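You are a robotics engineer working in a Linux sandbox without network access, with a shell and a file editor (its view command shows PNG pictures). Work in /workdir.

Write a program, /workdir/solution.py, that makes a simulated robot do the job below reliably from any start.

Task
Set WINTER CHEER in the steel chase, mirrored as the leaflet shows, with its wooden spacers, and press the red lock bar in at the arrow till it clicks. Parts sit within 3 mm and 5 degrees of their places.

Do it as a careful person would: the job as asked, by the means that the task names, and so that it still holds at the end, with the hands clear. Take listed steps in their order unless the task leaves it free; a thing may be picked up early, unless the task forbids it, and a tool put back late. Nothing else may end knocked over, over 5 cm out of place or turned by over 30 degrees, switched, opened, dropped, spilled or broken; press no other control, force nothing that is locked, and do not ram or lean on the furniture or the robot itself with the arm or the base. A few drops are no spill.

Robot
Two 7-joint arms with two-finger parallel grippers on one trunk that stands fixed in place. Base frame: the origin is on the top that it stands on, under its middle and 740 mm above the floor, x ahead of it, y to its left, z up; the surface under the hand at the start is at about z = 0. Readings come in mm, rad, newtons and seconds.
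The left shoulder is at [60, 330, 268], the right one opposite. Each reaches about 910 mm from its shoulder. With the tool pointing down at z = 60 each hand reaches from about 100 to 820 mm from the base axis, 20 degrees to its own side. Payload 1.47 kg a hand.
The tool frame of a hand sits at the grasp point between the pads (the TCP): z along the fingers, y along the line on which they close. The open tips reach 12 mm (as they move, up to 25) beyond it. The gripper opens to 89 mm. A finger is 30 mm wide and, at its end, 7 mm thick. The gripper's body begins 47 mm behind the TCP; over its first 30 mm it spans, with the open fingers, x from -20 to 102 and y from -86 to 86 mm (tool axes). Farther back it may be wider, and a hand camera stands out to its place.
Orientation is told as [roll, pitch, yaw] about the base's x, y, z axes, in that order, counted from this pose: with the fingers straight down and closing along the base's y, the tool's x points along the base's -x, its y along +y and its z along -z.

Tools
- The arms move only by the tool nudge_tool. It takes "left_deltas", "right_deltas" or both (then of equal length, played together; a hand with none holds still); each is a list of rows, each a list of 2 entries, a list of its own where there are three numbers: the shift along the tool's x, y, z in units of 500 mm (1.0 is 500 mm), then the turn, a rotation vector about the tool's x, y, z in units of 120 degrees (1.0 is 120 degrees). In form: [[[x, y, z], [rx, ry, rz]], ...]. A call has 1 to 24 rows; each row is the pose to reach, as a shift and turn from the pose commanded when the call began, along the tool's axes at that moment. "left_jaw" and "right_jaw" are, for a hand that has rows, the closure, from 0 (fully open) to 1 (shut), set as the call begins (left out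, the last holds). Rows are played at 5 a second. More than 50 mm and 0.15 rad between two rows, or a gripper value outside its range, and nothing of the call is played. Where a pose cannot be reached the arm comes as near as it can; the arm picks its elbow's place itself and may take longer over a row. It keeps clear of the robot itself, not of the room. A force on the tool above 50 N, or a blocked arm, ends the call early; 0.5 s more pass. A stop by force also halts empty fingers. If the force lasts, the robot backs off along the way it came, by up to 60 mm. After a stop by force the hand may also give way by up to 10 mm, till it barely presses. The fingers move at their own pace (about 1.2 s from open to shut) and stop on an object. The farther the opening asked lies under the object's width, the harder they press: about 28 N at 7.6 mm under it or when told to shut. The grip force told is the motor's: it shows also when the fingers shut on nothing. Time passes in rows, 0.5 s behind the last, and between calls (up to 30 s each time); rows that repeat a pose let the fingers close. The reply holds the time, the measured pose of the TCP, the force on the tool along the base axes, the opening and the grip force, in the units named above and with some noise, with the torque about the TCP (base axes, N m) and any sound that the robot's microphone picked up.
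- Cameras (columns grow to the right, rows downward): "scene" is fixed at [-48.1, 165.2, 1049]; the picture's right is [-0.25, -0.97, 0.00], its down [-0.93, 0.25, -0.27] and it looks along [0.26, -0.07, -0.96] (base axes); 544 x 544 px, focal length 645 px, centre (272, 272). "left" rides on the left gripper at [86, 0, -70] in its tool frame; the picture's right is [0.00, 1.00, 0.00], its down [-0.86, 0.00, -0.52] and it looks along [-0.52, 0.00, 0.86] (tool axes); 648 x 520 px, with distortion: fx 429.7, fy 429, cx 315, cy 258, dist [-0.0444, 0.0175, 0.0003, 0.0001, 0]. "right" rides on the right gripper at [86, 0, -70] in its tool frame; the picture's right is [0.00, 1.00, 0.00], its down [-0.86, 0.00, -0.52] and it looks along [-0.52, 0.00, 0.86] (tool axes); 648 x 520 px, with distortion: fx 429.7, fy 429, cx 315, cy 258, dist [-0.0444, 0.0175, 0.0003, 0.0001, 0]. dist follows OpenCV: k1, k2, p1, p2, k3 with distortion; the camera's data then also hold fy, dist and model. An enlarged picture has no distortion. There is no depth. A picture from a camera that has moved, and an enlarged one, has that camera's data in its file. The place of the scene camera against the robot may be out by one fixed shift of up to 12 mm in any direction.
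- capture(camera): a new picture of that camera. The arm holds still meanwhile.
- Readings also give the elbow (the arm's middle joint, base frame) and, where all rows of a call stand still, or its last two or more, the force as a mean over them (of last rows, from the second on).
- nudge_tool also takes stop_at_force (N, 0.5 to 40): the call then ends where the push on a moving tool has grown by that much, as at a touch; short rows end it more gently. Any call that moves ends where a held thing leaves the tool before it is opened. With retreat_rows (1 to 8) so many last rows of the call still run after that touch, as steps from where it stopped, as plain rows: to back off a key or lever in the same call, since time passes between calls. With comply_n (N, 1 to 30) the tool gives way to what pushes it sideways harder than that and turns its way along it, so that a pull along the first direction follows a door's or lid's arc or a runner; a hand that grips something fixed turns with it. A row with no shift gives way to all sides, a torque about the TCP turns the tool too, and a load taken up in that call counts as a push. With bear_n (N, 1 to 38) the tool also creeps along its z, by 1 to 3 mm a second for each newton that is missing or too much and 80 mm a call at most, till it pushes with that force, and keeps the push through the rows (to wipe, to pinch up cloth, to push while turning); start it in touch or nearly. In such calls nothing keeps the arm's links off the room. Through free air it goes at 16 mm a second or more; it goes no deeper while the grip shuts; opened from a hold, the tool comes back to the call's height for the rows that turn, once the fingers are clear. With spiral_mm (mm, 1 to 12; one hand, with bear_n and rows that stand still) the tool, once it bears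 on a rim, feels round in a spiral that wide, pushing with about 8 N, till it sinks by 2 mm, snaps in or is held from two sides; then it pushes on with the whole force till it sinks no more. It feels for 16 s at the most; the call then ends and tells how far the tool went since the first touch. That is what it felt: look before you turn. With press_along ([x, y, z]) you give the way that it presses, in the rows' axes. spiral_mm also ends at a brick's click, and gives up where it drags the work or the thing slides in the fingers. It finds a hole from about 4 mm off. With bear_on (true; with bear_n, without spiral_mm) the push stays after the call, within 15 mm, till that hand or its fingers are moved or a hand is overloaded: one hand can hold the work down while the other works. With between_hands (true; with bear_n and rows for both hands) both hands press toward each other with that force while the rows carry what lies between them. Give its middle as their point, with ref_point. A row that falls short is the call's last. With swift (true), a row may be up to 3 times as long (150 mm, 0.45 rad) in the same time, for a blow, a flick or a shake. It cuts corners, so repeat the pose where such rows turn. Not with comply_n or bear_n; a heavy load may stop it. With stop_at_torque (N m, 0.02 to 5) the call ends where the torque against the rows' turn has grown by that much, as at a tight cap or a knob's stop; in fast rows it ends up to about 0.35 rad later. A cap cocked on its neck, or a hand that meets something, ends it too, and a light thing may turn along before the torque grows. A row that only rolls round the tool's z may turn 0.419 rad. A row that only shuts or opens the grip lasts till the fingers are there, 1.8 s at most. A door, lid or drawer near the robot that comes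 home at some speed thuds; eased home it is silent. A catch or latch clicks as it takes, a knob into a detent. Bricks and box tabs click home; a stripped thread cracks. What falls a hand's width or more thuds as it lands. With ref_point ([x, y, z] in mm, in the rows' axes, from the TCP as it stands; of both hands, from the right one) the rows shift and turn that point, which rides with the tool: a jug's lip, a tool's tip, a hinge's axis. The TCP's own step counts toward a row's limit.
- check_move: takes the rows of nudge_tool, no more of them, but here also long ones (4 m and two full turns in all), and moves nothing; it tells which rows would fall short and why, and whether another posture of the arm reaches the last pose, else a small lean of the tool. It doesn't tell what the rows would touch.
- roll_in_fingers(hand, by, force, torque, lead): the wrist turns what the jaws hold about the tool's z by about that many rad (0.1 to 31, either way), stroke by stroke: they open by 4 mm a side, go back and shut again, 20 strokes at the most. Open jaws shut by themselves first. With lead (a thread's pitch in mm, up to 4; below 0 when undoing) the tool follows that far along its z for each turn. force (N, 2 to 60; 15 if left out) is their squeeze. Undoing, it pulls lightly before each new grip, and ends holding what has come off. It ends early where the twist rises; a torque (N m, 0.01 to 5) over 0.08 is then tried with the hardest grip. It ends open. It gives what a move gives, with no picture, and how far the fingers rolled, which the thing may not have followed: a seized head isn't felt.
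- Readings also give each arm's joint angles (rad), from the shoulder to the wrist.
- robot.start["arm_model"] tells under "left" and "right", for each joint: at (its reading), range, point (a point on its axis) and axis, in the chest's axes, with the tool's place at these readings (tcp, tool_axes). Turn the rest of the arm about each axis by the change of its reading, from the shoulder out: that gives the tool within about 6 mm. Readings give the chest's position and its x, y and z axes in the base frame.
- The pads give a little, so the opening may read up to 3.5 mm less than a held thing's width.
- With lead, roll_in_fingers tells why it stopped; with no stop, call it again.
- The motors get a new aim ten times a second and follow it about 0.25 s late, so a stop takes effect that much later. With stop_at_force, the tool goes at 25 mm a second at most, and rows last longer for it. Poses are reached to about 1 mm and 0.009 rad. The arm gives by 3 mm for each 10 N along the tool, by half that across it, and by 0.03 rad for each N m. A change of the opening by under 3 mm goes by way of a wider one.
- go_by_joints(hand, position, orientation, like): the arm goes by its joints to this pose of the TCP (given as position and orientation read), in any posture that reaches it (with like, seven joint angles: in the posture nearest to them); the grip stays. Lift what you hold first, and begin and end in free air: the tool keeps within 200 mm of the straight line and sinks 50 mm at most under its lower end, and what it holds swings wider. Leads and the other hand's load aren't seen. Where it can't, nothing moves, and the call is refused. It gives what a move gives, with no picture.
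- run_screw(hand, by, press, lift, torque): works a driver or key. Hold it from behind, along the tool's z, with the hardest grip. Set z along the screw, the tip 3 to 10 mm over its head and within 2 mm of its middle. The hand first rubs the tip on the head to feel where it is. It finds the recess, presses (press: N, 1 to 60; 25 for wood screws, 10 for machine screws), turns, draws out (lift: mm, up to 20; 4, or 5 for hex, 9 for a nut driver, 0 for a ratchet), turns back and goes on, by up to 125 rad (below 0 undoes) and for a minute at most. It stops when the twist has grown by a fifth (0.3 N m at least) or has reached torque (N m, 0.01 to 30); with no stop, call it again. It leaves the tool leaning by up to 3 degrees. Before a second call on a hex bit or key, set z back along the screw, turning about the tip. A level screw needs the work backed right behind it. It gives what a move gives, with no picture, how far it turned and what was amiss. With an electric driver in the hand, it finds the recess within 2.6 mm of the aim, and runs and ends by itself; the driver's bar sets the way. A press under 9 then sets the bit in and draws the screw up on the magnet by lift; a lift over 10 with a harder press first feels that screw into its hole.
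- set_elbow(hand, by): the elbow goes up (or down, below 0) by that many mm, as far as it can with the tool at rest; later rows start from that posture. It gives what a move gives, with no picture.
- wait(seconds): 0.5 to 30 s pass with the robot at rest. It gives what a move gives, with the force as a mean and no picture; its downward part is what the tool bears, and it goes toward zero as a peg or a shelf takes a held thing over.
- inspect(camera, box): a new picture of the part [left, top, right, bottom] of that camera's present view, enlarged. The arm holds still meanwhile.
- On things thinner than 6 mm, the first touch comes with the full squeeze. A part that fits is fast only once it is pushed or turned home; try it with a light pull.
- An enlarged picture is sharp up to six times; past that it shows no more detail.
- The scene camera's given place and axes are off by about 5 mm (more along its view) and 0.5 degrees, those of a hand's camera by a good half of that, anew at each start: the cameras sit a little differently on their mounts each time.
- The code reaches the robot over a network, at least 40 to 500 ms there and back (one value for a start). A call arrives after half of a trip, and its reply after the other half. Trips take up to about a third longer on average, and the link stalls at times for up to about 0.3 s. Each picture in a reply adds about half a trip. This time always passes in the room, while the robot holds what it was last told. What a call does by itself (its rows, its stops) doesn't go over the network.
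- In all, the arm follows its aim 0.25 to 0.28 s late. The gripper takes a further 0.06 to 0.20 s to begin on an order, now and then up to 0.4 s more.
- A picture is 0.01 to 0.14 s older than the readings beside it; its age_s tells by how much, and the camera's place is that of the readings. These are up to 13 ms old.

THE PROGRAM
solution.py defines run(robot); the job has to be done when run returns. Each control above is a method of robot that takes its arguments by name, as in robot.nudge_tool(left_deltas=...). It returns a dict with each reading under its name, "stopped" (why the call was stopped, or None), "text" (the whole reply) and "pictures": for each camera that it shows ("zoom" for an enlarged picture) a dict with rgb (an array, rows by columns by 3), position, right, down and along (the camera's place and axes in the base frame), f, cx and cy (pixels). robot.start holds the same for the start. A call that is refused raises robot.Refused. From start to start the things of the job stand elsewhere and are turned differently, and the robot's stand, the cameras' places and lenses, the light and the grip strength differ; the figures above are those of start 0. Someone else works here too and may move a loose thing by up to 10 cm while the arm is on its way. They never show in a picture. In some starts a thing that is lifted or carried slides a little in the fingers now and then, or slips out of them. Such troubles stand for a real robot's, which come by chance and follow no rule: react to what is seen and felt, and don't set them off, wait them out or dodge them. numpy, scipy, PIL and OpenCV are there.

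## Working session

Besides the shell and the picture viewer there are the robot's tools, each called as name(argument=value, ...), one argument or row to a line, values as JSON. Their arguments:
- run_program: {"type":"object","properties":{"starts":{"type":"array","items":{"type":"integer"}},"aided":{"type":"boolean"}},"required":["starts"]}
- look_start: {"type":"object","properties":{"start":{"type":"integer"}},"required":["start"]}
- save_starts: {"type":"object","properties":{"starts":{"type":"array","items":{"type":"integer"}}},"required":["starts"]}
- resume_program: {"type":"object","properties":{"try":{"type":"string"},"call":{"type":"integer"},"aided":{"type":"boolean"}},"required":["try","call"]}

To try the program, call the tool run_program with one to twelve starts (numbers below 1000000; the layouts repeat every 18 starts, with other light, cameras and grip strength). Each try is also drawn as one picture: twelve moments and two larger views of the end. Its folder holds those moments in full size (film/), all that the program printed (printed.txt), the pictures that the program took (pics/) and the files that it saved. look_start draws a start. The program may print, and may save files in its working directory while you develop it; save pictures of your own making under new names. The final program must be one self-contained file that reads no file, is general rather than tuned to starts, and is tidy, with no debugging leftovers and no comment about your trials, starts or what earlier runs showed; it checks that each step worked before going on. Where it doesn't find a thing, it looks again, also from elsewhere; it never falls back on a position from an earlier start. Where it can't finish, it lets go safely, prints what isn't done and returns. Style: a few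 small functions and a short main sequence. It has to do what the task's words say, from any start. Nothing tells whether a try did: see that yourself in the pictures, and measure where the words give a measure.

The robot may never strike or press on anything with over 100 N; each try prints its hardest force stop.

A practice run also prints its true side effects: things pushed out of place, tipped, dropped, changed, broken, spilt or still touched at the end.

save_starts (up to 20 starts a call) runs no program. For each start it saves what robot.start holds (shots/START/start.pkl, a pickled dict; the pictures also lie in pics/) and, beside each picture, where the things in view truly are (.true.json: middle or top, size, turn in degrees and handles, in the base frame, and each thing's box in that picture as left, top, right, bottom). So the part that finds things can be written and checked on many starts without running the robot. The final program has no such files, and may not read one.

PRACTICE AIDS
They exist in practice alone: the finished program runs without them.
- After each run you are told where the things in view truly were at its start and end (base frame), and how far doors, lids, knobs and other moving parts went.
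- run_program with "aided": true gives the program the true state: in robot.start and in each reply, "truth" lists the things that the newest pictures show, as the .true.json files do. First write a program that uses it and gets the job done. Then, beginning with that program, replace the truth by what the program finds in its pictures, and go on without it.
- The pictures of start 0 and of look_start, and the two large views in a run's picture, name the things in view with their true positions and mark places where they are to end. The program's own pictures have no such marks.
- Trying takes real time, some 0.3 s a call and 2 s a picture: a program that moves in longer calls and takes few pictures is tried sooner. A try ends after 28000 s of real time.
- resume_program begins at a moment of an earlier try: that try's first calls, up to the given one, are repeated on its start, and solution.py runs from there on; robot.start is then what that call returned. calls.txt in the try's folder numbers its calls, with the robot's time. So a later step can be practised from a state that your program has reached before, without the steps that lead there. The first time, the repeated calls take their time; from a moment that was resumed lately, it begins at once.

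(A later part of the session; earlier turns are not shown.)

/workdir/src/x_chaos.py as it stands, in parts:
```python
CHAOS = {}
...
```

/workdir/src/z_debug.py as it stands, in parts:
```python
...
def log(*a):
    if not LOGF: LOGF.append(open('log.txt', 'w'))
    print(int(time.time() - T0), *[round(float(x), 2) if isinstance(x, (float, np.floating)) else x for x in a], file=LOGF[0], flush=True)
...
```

```bash
cd /workdir; cat > my/ev.sh <<'E'
#!/bin/bash
# events of a run
grep -E "${2:-CHAOS|TROUBLE2|WRONG|found dropped|PLAN.*\*|ink}" /workdir/runs/$1/log.txt | grep -v "TROUBLE2 chaos" | sed "s/'name': //; s/'centre': //; s/'foot_top_z': //; s/ block//; s/letter //; s/'//g" | cut -c1-${3:-170}
E
chmod +x my/ev.sh; for s in 7 8; do echo == $s; my/ev.sh 018_start$s | head -40; done
```

```text
== 7
388 CHAOS E u 0.38 tilt 0.27 {e, [456.0, -266.0, 11.0], yaw: -55.0, tilt: 176, [-2.0, 24.0]}
416 ink [0.04 0.06 0.07] [0.07 0.09 0.09]
424 ink [0.06 0.08 0.1 ] [0.05 0.06 0.07]
424 found dropped E*[23. 42. 20.](455.8 -265.4 -0.2 / 3.1 -0.1 125.9) 0.89 0.96; TRUE e d=[0.3  0.87] yaw -55.0 tilt 176 z [-2.0, 24.0]
476 CHAOS R u 0.29 tilt -0.01 {r, [209.0, -214.0, 13.0], yaw: -137.0, tilt: 90, [0.0, 26.0]}
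509 ink [-0.17 -0.13  0.07] [0.09 0.13 0.14]
517 ink [0.03 0.04 0.07] [0.02 0.05 0.06]
517 found dropped R*[20. 42. 26.](208.4 -215.5 3.2 / 0.4 0.3 65.8) 0.84 1.00; TRUE r d=[-0.5  -1.49] yaw -137.0 tilt 90 z [0.0, 26.0]
572 CHAOS spacer u 0.36 tilt -0.83 {spacing, [250.0, -200.0, 7.0], yaw: -111.0, tilt: 90, [0.0, 15.0]}
595 found dropped spacer(427.2 -15.2 28.1 / -7.7 10.0 105.7) 0.92 0.81; TRUE spacing d=[-16.38 -16.06] yaw -70.0 tilt 0 z [0.0, 18.0]
607 TROUBLE2 the spacer is not where it was seen
622 found dropped spacer*[18. 15. 42.](434.9 -14.5 7.5 / 21.1 2.2 -160.3) 0.80 0.78; TRUE spacing d=[-10.35  -9.61] yaw -70.0 tilt 0 z [0.0, 18.0]
634 TROUBLE2 the spacer is not where it was seen
643 PLAN spacer*[18. 15. 42.](434.9 -14.5 7.5 / 21.1 2.2 -160.3) 0.80 0.78; left (0.0 -0.0 45.2 / 180.0 0.0 -0.0) 8.34 (265.0 93.0 5.6 / -0.0 -38.1 0.0)
653 TROUBLE2 the fingers missed the spacer
737 CHAOS C u 0.47 tilt 0.2 {c, [372.0, -71.0, 12.0], yaw: -25.0, tilt: 180, [0.0, 23.0]}
774 ink [0.02 0.03 0.04] [0.07 0.08 0.1 ]
780 ink [0.08 0.09 0.1 ] [0.08 0.09 0.11]
780 found dropped C*[26. 42. 20.](371.6 -71.5 3.1 / 0.3 0.8 154.6) 0.90 1.00; TRUE c d=[-0.52 -0.39] yaw -25.0 tilt 180 z [0.0, 23.0]
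782 PLAN C*[26. 42. 20.](371.6 -71.5 3.1 / 0.3 0.8 154.6) 0.90 1.00; right (8.2 -0.0 31.6 / 180.0 20.1 -0.0) 3.61 (265.0 115.0 11.9 / 0.0 -66.8 180.0)
831 ink [0.04 0.05 0.06] [0.07 0.1  0.11]
834 ink [-0.2  -0.17  0.02] [0.06 0.08 0.08]
834 found dropped C*[20. 42. 26.](283.8 116.1 1.6 / -1.5 3.3 179.4) 0.85 1.00; TRUE c d=[2.04 0.72] yaw 180.0 tilt 90 z [0.0, 26.0]
836 PLAN C*[20. 42. 26.](283.8 116.1 1.6 / -1.5 3.3 179.4) 0.85 1.00; right (6.7 -0.0 35.9 / 180.0 0.0 -0.0) 4.43 (397.0 71.0 8.1 / -0.0 -53.0 0.0)
930 CHAOS H u 0.17 tilt -0.48 {h, [214.0, 55.0, 23.0], yaw: -89.0, tilt: 99, [0.0, 46.0]}
963 ink [-0.13 -0.1  -0.07] [0.08 0.09 0.11]
965 ink [0.09 0.1  0.11] [0.1  0.11 0.13]
965 found dropped H*[20. 42. 26.](213.3 48.6 9.4 / -27.7 7.9 17.2) 0.92 0.87; TRUE h d=[-1.02 -0.07] yaw -89.0 tilt 99 z [0.0, 46.0]
966 PLAN H*[20. 42. 26.](213.3 48.6 9.4 / -27.7 7.9 17.2) 0.92 0.87; right (6.7 -0.0 36.1 / 180.0 0.0 -0.0) 3.48 (265.0 115.0 8.1 / 0.0 -52.6 180.0)
985 TROUBLE2 the arm cannot reach the place
1021 ink [-0.13 -0.11 -0.05] [0.08 0.09 0.1 ]
1024 ink [0.1  0.11 0.12] [0.09 0.11 0.12]
1024 found dropped H*[20. 42. 26.](213.5 47.7 12.0 / -28.3 8.3 17.9) 0.93 0.90; TRUE h d=[-1.78 -0.77] yaw -89.0 tilt 100 z [0.0, 46.0]
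1026 PLAN H*[20. 42. 26.](213.5 47.7 12.0 / -28.3 8.3 17.9) 0.93 0.90; right (8.2 -0.0 34.6 / 180.0 20.1 -0.0) 3.49 (397.0 71.0 8.1 / 0.0 -52.6 90.0)
1127 PLAN E*[23. 42. 20.](455.8 -265.4 -0.2 / 3.1 -0.1 125.9) 0.89 0.96; right (22.9 0.0 30.4 / 180.0 -40.1 180.0) 5.75 (265.0 115.0 10.1 / 0.0 -63.0 90.0)
1188 ink [-0.16 -0.05  0.11] [0.06 0.13 0.13]
1191 ink [0.06 0.08 0.11] [0.05 0.08 0.09]
1191 found dropped E*[20. 42. 23.](265.9 98.9 3.3 / -2.7 -3.1 91.5) 0.91 0.93; TRUE e d=[ 0.4  -0.76] yaw 86.0 tilt 90 z [0.0, 23.0]
1192 PLAN E*[20. 42. 23.](265.9 98.9 3.3 / -2.7 -3.1 91.5) 0.91 0.93; right (8.2 -0.0 32.8 / 180.0 20.1 -0.0) 1.69 (265.0 115.0 8.5 / 0.0 -56.8 180.0)
1246 PLAN R*[20. 42. 26.](208.4 -215.5 3.2 / 0.4 0.3 65.8) 0.84 1.00; right (14.9 -0.0 34.6 / 180.0 20.1 -0.0) 4.22 (397.0 71.0 8.1 / 0.0 -52.7 180.0)
== 8
193 CHAOS spacing bar u 0.44 tilt -0.56 {spacing bar, [377.0, -13.0, 16.0], yaw: 62.0, tilt: 12, [0.0, 33.0]}
359 CHAOS N u 0.43 tilt -0.62 {n, [408.0, 2.0, 12.0], yaw: 113.0, tilt: 0, [0.0, 23.0]}
375 found dropped N(406.9 1.7 1.4 / -0.8 2.0 -66.1) 0.72 0.89; TRUE n d=[-0.78 -0.62] yaw 113.0 tilt 0 z [0.0, 23.0]
456 CHAOS E u 0.28 tilt 0.25 {e, [478.0, -287.0, 11.0], yaw: 68.0, tilt: 90, [0.0, 23.0]}
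481 ink [-0.14 -0.1   0.13] [0.16 0.17 0.18]
489 ink [0.06 0.07 0.1 ] [0.05 0.06 0.07]
489 found dropped E*[20. 42. 23.](477.8 -288.3 1.2 / 0.5 2.8 95.5) 0.90 0.84; TRUE e d=[-0.17 -0.78] yaw 68.0 tilt 90 z [0.0, 23.0]
673 PLAN E*[20. 42. 23.](477.8 -288.3 1.2 / 0.5 2.8 95.5) 0.90 0.84; right (8.2 -0.0 32.8 / 180.0 20.1 -0.0) 3.22 (401.0 -10.0 8.5 / 0.0 -56.8 0.0)
```

```bash
cd /workdir; for s in 11 14; do echo == $s; my/ev.sh 018_start$s | head -48; done
```

```text
== 11
250 CHAOS W u 0.36 tilt 0.28 {w, [241.0, -73.0, 12.0], yaw: -31.0, tilt: 0, [0.0, 23.0]}
447 CHAOS E u 0.43 tilt 0.92 {e, [393.0, 191.0, 11.0], yaw: -6.0, tilt: 90, [0.0, 23.0]}
471 ink [0.1  0.11 0.14] [0.1  0.13 0.17]
475 ink [-0.13 -0.1   0.1 ] [0.07 0.14 0.18]
475 found dropped E*[20. 42. 23.](393.5 191.3 3.6 / 1.9 -0.7 -156.4) 0.86 1.00; TRUE e d=[0.45 0.74] yaw -6.0 tilt 90 z [0.0, 23.0]
615 CHAOS C u 0.35 tilt 0.3 {c, [379.0, -183.0, 13.0], yaw: 17.0, tilt: 90, [0.0, 26.0]}
641 ink [0.08 0.09 0.1 ] [0.11 0.11 0.12]
647 ink [-0.16 -0.13 -0.02] [0.09 0.1  0.1 ]
647 found dropped C*[20. 42. 26.](380.8 -182.8 -0.5 / 1.0 -0.0 -146.5) 0.89 0.85; TRUE c d=[1.68 0.43] yaw 17.0 tilt 90 z [0.0, 26.0]
648 PLAN C*[20. 42. 26.](380.8 -182.8 -0.5 / 1.0 -0.0 -146.5) 0.89 0.85; right (6.7 -0.0 35.9 / 180.0 0.0 -0.0) 4.6 (247.0 166.0 8.1 / -0.0 -53.0 0.0)
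758 CHAOS H u 0.32 tilt 0.92 {h, [483.0, -79.0, 13.0], yaw: 175.0, tilt: 90, [0.0, 26.0]}
790 ink [0.08 0.1  0.11] [0.1  0.12 0.13]
798 ink [-0.12 -0.1  -0.05] [0.09 0.1  0.11]
798 found dropped H*[20. 42. 26.](483.8 -78.1 -0.7 / 0.3 -0.5 -89.5) 0.88 0.90; TRUE h d=[0.75 1.02] yaw 175.0 tilt 90 z [0.0, 26.0]
799 PLAN H*[20. 42. 26.](483.8 -78.1 -0.7 / 0.3 -0.5 -89.5) 0.88 0.90; left (8.2 -0.0 34.6 / 180.0 20.1 -0.0) 4.41 (247.0 166.0 8.1 / 0.0 -52.6 90.0)
811 TROUBLE2 the H is not where it was seen
838 ink [0.11 0.13 0.14] [0.12 0.14 0.15]
844 ink [-0.15 -0.12 -0.07] [0.07 0.07 0.08]
844 found dropped H*[20. 42. 26.](483.9 -77.2 -0.6 / 0.6 1.1 -89.1) 0.82 1.00; TRUE h d=[0.81 1.51] yaw 175.0 tilt 90 z [0.0, 26.0]
846 PLAN H*[20. 42. 26.](483.9 -77.2 -0.6 / 0.6 1.1 -89.1) 0.82 1.00; right (8.2 -0.0 34.6 / 180.0 20.1 -0.0) 4.26 (247.0 166.0 8.1 / 0.0 -52.6 0.0)
857 TROUBLE2 the H is not where it was seen
896 ink [0.11 0.13 0.14] [0.12 0.14 0.15]
902 ink [-0.15 -0.12 -0.07] [0.07 0.08 0.08]
902 found dropped H*[20. 42. 26.](485.1 -76.4 -0.5 / 3.6 2.9 -89.2) 0.85 0.97; TRUE h d=[1.25 1.89] yaw 175.0 tilt 90 z [0.0, 26.0]
904 PLAN H*[20. 42. 26.](485.1 -76.4 -0.5 / 3.6 2.9 -89.2) 0.85 0.97; right (6.7 -0.0 36.1 / 180.0 0.0 -0.0) 6.08 (247.0 166.0 8.1 / 0.0 -52.6 0.0)
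1004 TROUBLE2 there is no room for the fingers
1009 PLAN E*[20. 42. 23.](393.5 191.3 3.6 / 1.9 -0.7 -156.4) 0.86 1.00; right (8.2 -0.0 32.8 / 180.0 20.1 -0.0) 2.08 (247.0 166.0 8.5 / 0.0 -56.8 180.0)
1020 TROUBLE2 there is no room for the fingers
1064 PLAN E*[20. 42. 23.](393.7 191.1 -0.3 / 0.1 -0.0 -155.7) 0.86 1.00; left (1.5 -0.0 32.8 / 180.0 20.1 -0.0) 5.2 (269.0 166.0 10.5 / 0.0 -56.8 90.0)
1162 CHAOS R u 0.38 tilt 0.31 {r, [191.0, 86.0, 10.0], yaw: -36.0, tilt: 0, [-2.0, 21.0]}
1219 CHAOS spacer u 0.42 tilt 0.04 {spacing, [322.0, -76.0, 17.0], yaw: 91.0, tilt: 0, [8.0, 26.0]}
1241 TROUBLE2 the spacer was taken for something else
1246 PLAN spacer*[18. 42. 15.](257.8 -160.1 -0.1 / 0.0 0.2 127.2) 0.77 0.69; right (8.2 -0.0 30.1 / 180.0 20.1 -0.0) 4.56 (247.0 166.0 9.0 / 0.0 -65.5 180.0)
1328 CHAOS lock bar u 0.14 tilt -0.49 {lock bar, [356.0, 241.0, 16.0], yaw: 14.0, tilt: 90, [0.0, 32.0]}
1453 found dropped lock bar*[ 20. 103.  32.](356.9 240.7 -0.6 / -2.3 5.8 -166.0) 0.90 0.82; TRUE lock bar d=[-0.47 -1.32] yaw 14.0 tilt 90 z [0.0, 32.0]
1455 TROUBLE2 the lock bar cannot be gripped where it lies
1528 found dropped lock bar*[ 20. 103.  32.](355.9 243.5 -10.8 / -7.6 1.4 -165.9) 0.96 0.77; TRUE lock bar d=[0.04 0.31] yaw 14.0 tilt 90 z [0.0, 32.0]
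1530 TROUBLE2 the lock bar cannot be gripped where it lies
1663 found dropped lock bar*[ 20. 103.  32.](356.8 240.1 -1.7 / -1.1 2.5 -166.0) 0.94 0.81; TRUE lock bar d=[ 0.24 -1.35] yaw 14.0 tilt 90 z [0.0, 32.0]
1665 TROUBLE2 the lock bar cannot be gripped where it lies
1724 found dropped lock bar*[ 20. 103.  32.](355.5 243.6 -4.1 / 0.4 1.1 -165.9) 0.93 0.78; TRUE lock bar d=[-0.81  2.61] yaw 14.0 tilt 90 z [0.0, 32.0]
1726 TROUBLE2 the lock bar cannot be gripped where it lies
1770 found dropped lock bar*[ 20. 103.  32.](355.8 243.2 -11.3 / -6.7 0.8 -165.9) 0.96 0.79; TRUE lock bar d=[-0.01  0.33] yaw 14.0 tilt 90 z [0.0, 32.0]
1772 TROUBLE2 the lock bar cannot be gripped where it lies
1872 found dropped lock bar*[ 20. 103.  32.](355.6 244.3 0.1 / 1.7 2.6 -166.0) 0.93 0.81; TRUE lock bar d=[-1.16  3.55] yaw 14.0 tilt 90 z [0.0, 32.0]
1873 TROUBLE2 the lock bar cannot be gripped where it lies
1921 found dropped lock bar*[ 20. 103.  32.](356.6 240.4 -8.2 / -1.7 1.0 -165.9) 0.95 0.85; TRUE lock bar d=[ 0.48 -1.12] yaw 14.0 tilt 90 z [0.0, 32.0]
1922 TROUBLE2 the lock bar cannot be gripped where it lies
== 14
283 CHAOS W u 0.24 tilt 0.3 {w, [220.0, -421.0, 22.0], yaw: -82.0, tilt: 48, [-1.0, 45.0]}
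308 ink [-0.18 -0.16  0.07] [-0.16  0.    0.07]
312 ink [0.1  0.1  0.13] [-0.1   0.01  0.09]
312 found dropped W*[20. 40. 42.](216.9 -409.4 21.3 / -0.4 -32.5 97.5) 0.85 0.85; TRUE w d=[-1.78  0.41] yaw -82.0 tilt 48 z [-1.0, 45.0]
313 PLAN W*[20. 40. 42.](216.9 -409.4 21.3 / -0.4 -32.5 97.5) 0.85 0.85; right (8.2 0.0 42.6 / 180.0 -20.1 180.0) 8.5 (306.0 38.0 6.7 / 0.0 -40.8 -90.0)
320 TROUBLE2 the W is not where it was seen
344 ink [-0.15 -0.13  0.05] [-0.15  0.    0.04]
347 ink [0.1  0.11 0.12] [-0.07  0.1   0.13]
347 found dropped W*[20. 42. 40.](218.8 -415.9 9.1 / -0.8 -26.8 97.7) 0.85 0.77; TRUE w d=[-0.23 -4.  ] yaw -82.0 tilt 48 z [-1.0, 45.0]
348 PLAN W*[20. 42. 40.](218.8 -415.9 9.1 / -0.8 -26.8 97.7) 0.85 0.77; right (6.7 -0.0 43.1 / 180.0 0.0 -0.0) 8.72 (306.0 38.0 6.8 / 0.0 -41.7 90.0)
382 TROUBLE2 the arm cannot reach the place
452 CHAOS I u 0.21 tilt -0.88 {i, [248.0, -84.0, 17.0], yaw: -90.0, tilt: 93, [0.0, 33.0]}
479 ink [-0.12 -0.08  0.09] [0.06 0.07 0.08]
482 ink [-0.    0.08  0.11] [0.09 0.11 0.12]
482 found dropped I*[20. 42. 14.](247.1 -85.5 10.0 / -3.0 0.5 7.3) 0.86 0.87; TRUE i d=[-0.93 -1.11] yaw -90.0 tilt 93 z [0.0, 33.0]
485 TROUBLE2 the I cannot be gripped where it lies
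501 found dropped I(106.3 -36.3 23.7 / -18.2 34.9 -115.1) 0.95 0.86; TRUE h d=[ 5.78 13.35] yaw -103.0 tilt 0 z [-2.0, 21.0]
516 TROUBLE2 the I is not where it was seen
539 ink [-0.14 -0.07  0.01] [0.06 0.07 0.09]
542 ink [0.07 0.08 0.09] [0.1  0.11 0.12]
542 found dropped I*[20. 42. 14.](250.4 -87.4 6.2 / -26.1 -1.1 10.6) 0.90 0.86; TRUE i d=[ 1.72 -0.42] yaw -90.0 tilt 93 z [0.0, 33.0]
543 PLAN I*[20. 42. 14.](250.4 -87.4 6.2 / -26.1 -1.1 10.6) 0.90 0.86; right (14.9 -0.0 30.1 / 180.0 20.1 -0.0) 5.31 (306.0 -6.0 9.6 / 0.0 -70.4 0.0)
627 CHAOS N u 0.43 tilt 0.74 {n, [244.0, -62.0, 13.0], yaw: -7.0, tilt: 90, [0.0, 26.0]}
649 ink [-0.17 -0.13  0.09] [0.02 0.09 0.12]
652 ink [0.08 0.09 0.1 ] [0.09 0.11 0.13]
652 found dropped N*[20. 42. 26.](242.5 -63.1 2.6 / -0.9 -1.3 10.9) 0.87 0.92; TRUE n d=[-1.85 -0.95] yaw -7.0 tilt 90 z [0.0, 26.0]
654 PLAN N*[20. 42. 26.](242.5 -63.1 2.6 / -0.9 -1.3 10.9) 0.87 0.92; left (8.2 -0.0 34.6 / 180.0 20.1 -0.0) 2.22 (284.0 -6.0 8.1 / 0.0 -52.6 90.0)
743 CHAOS T u 0.18 tilt -0.39 {t, [306.0, -325.0, 12.0], yaw: 6.0, tilt: 180, [0.0, 23.0]}
769 ink [0.04 0.06 0.09] [0.06 0.07 0.08]
773 ink [0.05 0.06 0.07] [0.09 0.1  0.11]
773 found dropped T*[24. 42. 20.](306.1 -325.9 5.5 / -0.3 -0.6 5.8) 0.77 1.00; TRUE t d=[ 0.03 -0.84] yaw 6.0 tilt 180 z [0.0, 23.0]
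774 PLAN T*[24. 42. 20.](306.1 -325.9 5.5 / -0.3 -0.6 5.8) 0.77 1.00; right (16.0 -0.0 31.6 / 180.0 20.1 -0.0) 2.43 (306.0 -6.0 10.7 / 0.0 -64.3 -90.0)
838 ink [0.05 0.07 0.1 ] [0.01 0.1  0.12]
844 ink [-0.14 -0.03  0.08] [-0.    0.07  0.09]
844 found dropped T*[20. 42. 24.](308.3 11.2 4.8 / 5.3 2.9 -90.7) 0.83 1.00; TRUE t d=[0.14 1.57] yaw -90.0 tilt 90 z [0.0, 24.0]
846 PLAN T*[20. 42. 24.](308.3 11.2 4.8 / 5.3 2.9 -90.7) 0.83 1.00; left (8.2 -0.0 33.3 / 180.0 20.1 -0.0) 2.57 (306.0 -6.0 8.4 / 0.0 -55.5 0.0)
942 CHAOS E u 0.14 tilt 0.49 {e, [471.0, -264.0, 12.0], yaw: -180.0, tilt: 125, [-4.0, 28.0]}
965 ink [0.04 0.06 0.07] [0.05 0.08 0.11]
968 ink [-0.1  -0.07  0.06] [0.05 0.07 0.09]
968 found dropped E*[20. 42. 23.](474.6 -265.4 2.9 / 3.6 22.2 -179.7) 0.77 0.98; TRUE e d=[-0.69 -0.75] yaw -180.0 tilt 125 z [-4.0, 28.0]
1171 TROUBLE2 the C does not go in
1308 TROUBLE2 the E cannot be gripped where it lies
1326 ink [0.03 0.05 0.06] [0.01 0.09 0.12]
1328 ink [0.06 0.08 0.11] [0.08 0.1  0.12]
1328 found dropped E*[20. 42. 23.](477.1 -263.1 6.2 / -1.4 -31.6 1.1) 0.81 0.92; TRUE e d=[0.1  1.05] yaw -180.0 tilt 125 z [-4.0, 28.0]
1340 TROUBLE2 the E cannot be gripped where it lies
1355 ink [0.03 0.05 0.07] [0.06 0.1  0.12]
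1357 ink [0.01 0.05 0.08] [0.08 0.1  0.12]
```

```bash
cd /workdir; awk '$1>=1000 && $1<=1130' runs/018_start14/log.txt | grep -E "spacer|CHAOS|TROUBLE| at " | grep -v small | cut -c1-200 | head -24; echo;  awk '$1>=1280' runs/018_start7/log.txt | grep -E "spacer|CHAOS|TROUBLE| at |pressed" | grep -v small | cut -c1-200 | tail -22
```

```text
1000 at (0.6 0.8 4.1 / 0.3 -1.8 0.3)
1061 at (1.5 -0.0 4.1 / 1.0 -2.3 0.3)
1063 at (0.7 -0.3 5.4 / 0.1 -0.4 0.3)
1069 PLAN spacer(363.5 -256.7 -1.1 / 1.0 -1.1 120.2) 0.96 0.79; right (-9.8 -0.0 36.1 / 180.0 0.0 -0.0) 1.29 direct
1076 confirm spacer(364.6 -256.4 -0.2 / -0.0 0.1 119.9) 0.96 0.90; TRUE spacing block d=[-0.44  0.61] yaw -60.0 tilt 0 z [0.0, 18.0]
1078 confirm spacer(365.2 -256.7 -0.2 / -0.0 0.0 119.8) 0.96 0.92; TRUE spacing block d=[0.18 0.29] yaw -60.0 tilt 0 z [0.0, 18.0]
1083 in hand spacer(366.1 -258.0 40.2 / -0.1 1.0 119.8) 0.89 0.97; change (-1.0 -0.2 -1.7 / -0.0 0.9 -0.0)
1087 in hand spacer(295.3 -199.6 41.8 / -0.1 -5.5 -0.8) 0.73 0.89; change (0.4 0.1 -0.5 / 0.2 -4.6 -0.2)
1094 in hand spacer(301.2 -194.2 13.3 / -0.2 -1.1 -0.9) 0.84 0.90; change (0.3 0.1 0.2 / 0.2 -0.3 -0.2)
1094 at (0.4 0.5 4.5 / 0.1 -0.3 0.0)
1100 slot spacer (0.2 0.1 0.0 / -0.1 0.0 0.8) -0.0 0.68 TRUE spacing block d=[15.03 -0.47] yaw -1.0 tilt 91 z [8.0, 23.0]
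1124 at (-4.7 -2.4 12.2 / -0.3 -0.1 0.2)
1129 at (-5.5 -4.2 12.4 / -0.1 -0.2 0.0)

1420 PLAN spacer*[18. 42. 15.](249.1 -199.4 -0.0 / 0.1 0.5 130.7) 0.77 0.71; right (8.2 -0.0 30.1 / 180.0 20.1 -0.0) 5.55 (397.0 5.0 9.0 / 0.0 -65.5 0.0)
1426 confirm spacer(251.3 -202.1 -3.2 / -0.3 12.9 131.4) 0.91 0.96; TRUE spacing block d=[ 0.9  -0.58] yaw -49.0 tilt 90 z [0.0, 15.0]
1426 TROUBLE the spacer was taken for something else
1426 TROUBLE2 the spacer was taken for something else
1428 slot spacer (-0.2 0.0 -0.0 / -0.0 0.0 -0.1) 0.8 0.79 TRUE spacing block d=[0.26 1.06] yaw 91.0 tilt 0 z [8.0, 26.0]
1429 PLAN spacer(251.3 -202.1 -3.2 / -0.3 12.9 131.4) 0.77 0.71; left (-9.8 -0.0 36.1 / 180.0 0.0 -0.0) 1.67 direct
1434 confirm spacer(251.2 -202.3 -1.3 / 0.4 17.0 130.9) 0.82 0.91; TRUE spacing block d=[ 0.52 -0.32] yaw -49.0 tilt 90 z [0.0, 15.0]
1436 confirm spacer(251.7 -202.3 -3.1 / -0.8 13.0 131.7) 0.92 0.92; TRUE spacing block d=[ 1.26 -0.85] yaw -49.0 tilt 90 z [0.0, 15.0]
1439 in hand spacer(249.6 -200.2 38.5 / -0.1 4.2 130.8) 0.90 0.83; change (2.2 0.4 0.6 / 0.9 -8.8 -1.0)
1444 in hand spacer(235.2 8.8 42.1 / 0.7 -0.0 -89.8) 0.86 0.80; change (-0.5 -0.0 -0.1 / 0.7 -0.1 -0.8)
1449 in hand spacer(239.4 2.9 12.7 / 2.1 1.3 -91.2) 0.77 0.81; change (-0.1 0.5 0.0 / 2.1 0.9 -2.2)
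1449 at (-1.6 0.3 4.7 / 2.0 1.3 -2.1)
1452 in hand spacer(239.4 3.7 13.1 / 1.4 0.6 -91.0) 0.75 0.77; change (-0.2 0.3 -0.1 / 1.2 0.1 -1.6)
1452 at (-2.4 0.3 5.1 / 1.4 0.6 -1.8)
1456 slot spacer (-0.1 -0.1 -0.0 / 0.0 -0.0 0.5) 0.5 1.0 TRUE spacing block d=[-0.16  0.04] yaw 91.0 tilt 0 z [8.0, 26.0]
1456 slot spacer (-1.9 -0.1 -0.0 / 0.0 0.1 -0.4) 0.71 0.48 TRUE spacing block d=[-0.8  -0.68] yaw 93.0 tilt 90 z [8.0, 23.0]
1458 slot spacer (-3.4 0.7 0.0 / -0.0 -0.0 2.9) 0.77 0.55 TRUE spacing block d=[-0.3  0.7] yaw 93.0 tilt 90 z [8.0, 23.0]
1474 at (-0.8 -0.6 4.3 / -0.0 0.6 -0.8)
1484 pressed True 0.22
1488 slot spacer (0.5 0.2 -0.0 / 0.1 -0.0 0.2) 0.69 0.85 TRUE spacing block d=[0.   0.63] yaw 91.0 tilt 2 z [8.0, 26.0]
1488 slot spacer (-14.5 0.1 0.0 / -0.0 0.0 -0.0) 0.0 0.0 TRUE spacing block d=[ 0.09 15.07] yaw 90.0 tilt 90 z [8.0, 23.0]
1490 slot spacer (0.2 1.0 -0.0 / 0.1 -0.0 -0.4) 0.0 0.91 TRUE spacing block d=[1.16 0.47] yaw 90.0 tilt 90 z [8.0, 23.0]
```

```bash
cd /workdir; awk '$1>=1087 && $1<=1100' runs/018_start14/log.txt | grep -v "slot [A-Z]" | cut -c1-200; cat my/sv.py
```

```text
1087 leg right 1109.4 (285.2 -199.3 79.8 / 179.8 -1.7 -0.7) off 0.01 err [-0.13 -0.18 -0.44] w 42.3 
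1087 view 196
1087 in hand spacer(295.3 -199.6 41.8 / -0.1 -5.5 -0.8) 0.73 0.89; change (0.4 0.1 -0.5 / 0.2 -4.6 -0.2)
1087 chase near chase(223.2 -163.4 -0.8 / -0.3 -0.8 -1.0) 0.91 0.85; (-0.2 -0.0 -0.4 / -0.1 0.1 -0.1)
1089 nudge right 1110.9 [ 1.96 -0.18  6.88] -> (287.6 -199.4 73.5 / 179.4 2.9 -0.7) err [ 0.11 -0.4   0.09] F [0.  0.5 0.1] w 42.3 20.7 
1090 nudge right 1112.5 [ 0.99 -0.05 14.97] -> (287.6 -199.5 58.5 / 179.4 2.9 -0.7) err [-0.1  -0.44  0.09] F [-0.4  0.4 -0.1] w 42.3 20.8 
1091 nudge right 1113.6 [ 2.08 -4.8   0.85] -> (289.7 -194.2 57.3 / 179.4 2.9 -0.6) err [-0.09  0.09 -0.13] F [-0.1  0.3 -0.4] w 42.3 21.2 
1092 nudge right 1114.8 [ 0.41 -0.02  6.23] -> (289.9 -194.5 51.4 / 179.4 2.9 -0.7) err [ 0.02 -0.19  0.21] F [-0.1  0.2  0.2] w 42.3 21.1 
1093 nudge right 1115.9 [ 4.39  0.01 -0.29] -> (294.0 -193.9 51.7 / 179.5 3.0 -0.5) err [-0.28  0.48  0.45] F [-2.4  1.1  0.8] w 42.3 21.3 
1094 view 197
1094 in hand spacer(301.2 -194.2 13.3 / -0.2 -1.1 -0.9) 0.84 0.90; change (0.3 0.1 0.2 / 0.2 -0.3 -0.2)
1094 at (0.4 0.5 4.5 / 0.1 -0.3 0.0)
1096 nudge right 1117.8 [0. 0. 0.] -> (294.0 -193.9 51.7 / 179.5 3.0 -0.6) err [-0.28  0.48  0.45] F [ 0.3  0.3 -0.5] w 49.1 0.1 
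1096 nudge right 1119.0 [ -0.   0. -20.] -> (295.3 -194.0 71.7 / 179.5 2.9 -0.5) err [-0.01  0.25  0.48] F [ 0.1 -0.9  0.3] w 49.1 0.0 
1098 leg right 1121.4 (197.1 -136.3 146.4 / 180.0 -17.0 -45.9) off 0.01 err [-0.2   0.3   0.49] w 49.1 
1099 nudge right 1122.8 [0. 0. 0.] -> (197.2 -136.8 145.5 / -179.9 -17.1 -46.0) err [-0.1  -0.2  -0.41] F [ 0.  -0.9 -0.1] w 88.9 0.0 
1100 view 198
1100 chase chase(223.4 -163.1 0.1 / 0.1 -0.7 -1.0) 0.93 0.91; change (0.0 0.3 0.5 / 0.3 0.1 -0.1) TRUE steel chase d=[ 0.31 -0.07] yaw -1.0 tilt 1 z [-2.0, 16.0]
1100 slot spacing bar (-0.9 -0.3 -0.1 / 0.1 -0.1 0.5) 0.93 0.69 TRUE spacing bar d=[ 0.4 -0.5] yaw -1.0 tilt 1 z [6.0, 23.0]
1100 slot spacer (0.2 0.1 0.0 / -0.1 0.0 0.8) -0.0 0.68 TRUE spacing block d=[15.03 -0.47] yaw -1.0 tilt 91 z [8.0, 23.0]
1100 PLAN C(451.6 -435.6 -4.4 / 3.6 0.2 102.2) 0.95 0.88; right (-4.2 -0.0 37.2 / 180.0 0.0 -0.0) 1.25 direct
from views import *; from mont import mont
ims=[]
for a in sys.argv[3:]:
    run,ns=a.split(':'); ims+=[v.rgb for v in load(run,only=[int(n) for n in ns.split(',')])]
mont(ims,'/workdir/my/a.png',int(sys.argv[1]),float(sys.argv[2]))
```

```bash
cd /workdir/my; python3 sv.py 2 1 018_start14:197,198
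```

```text
(no output)
```

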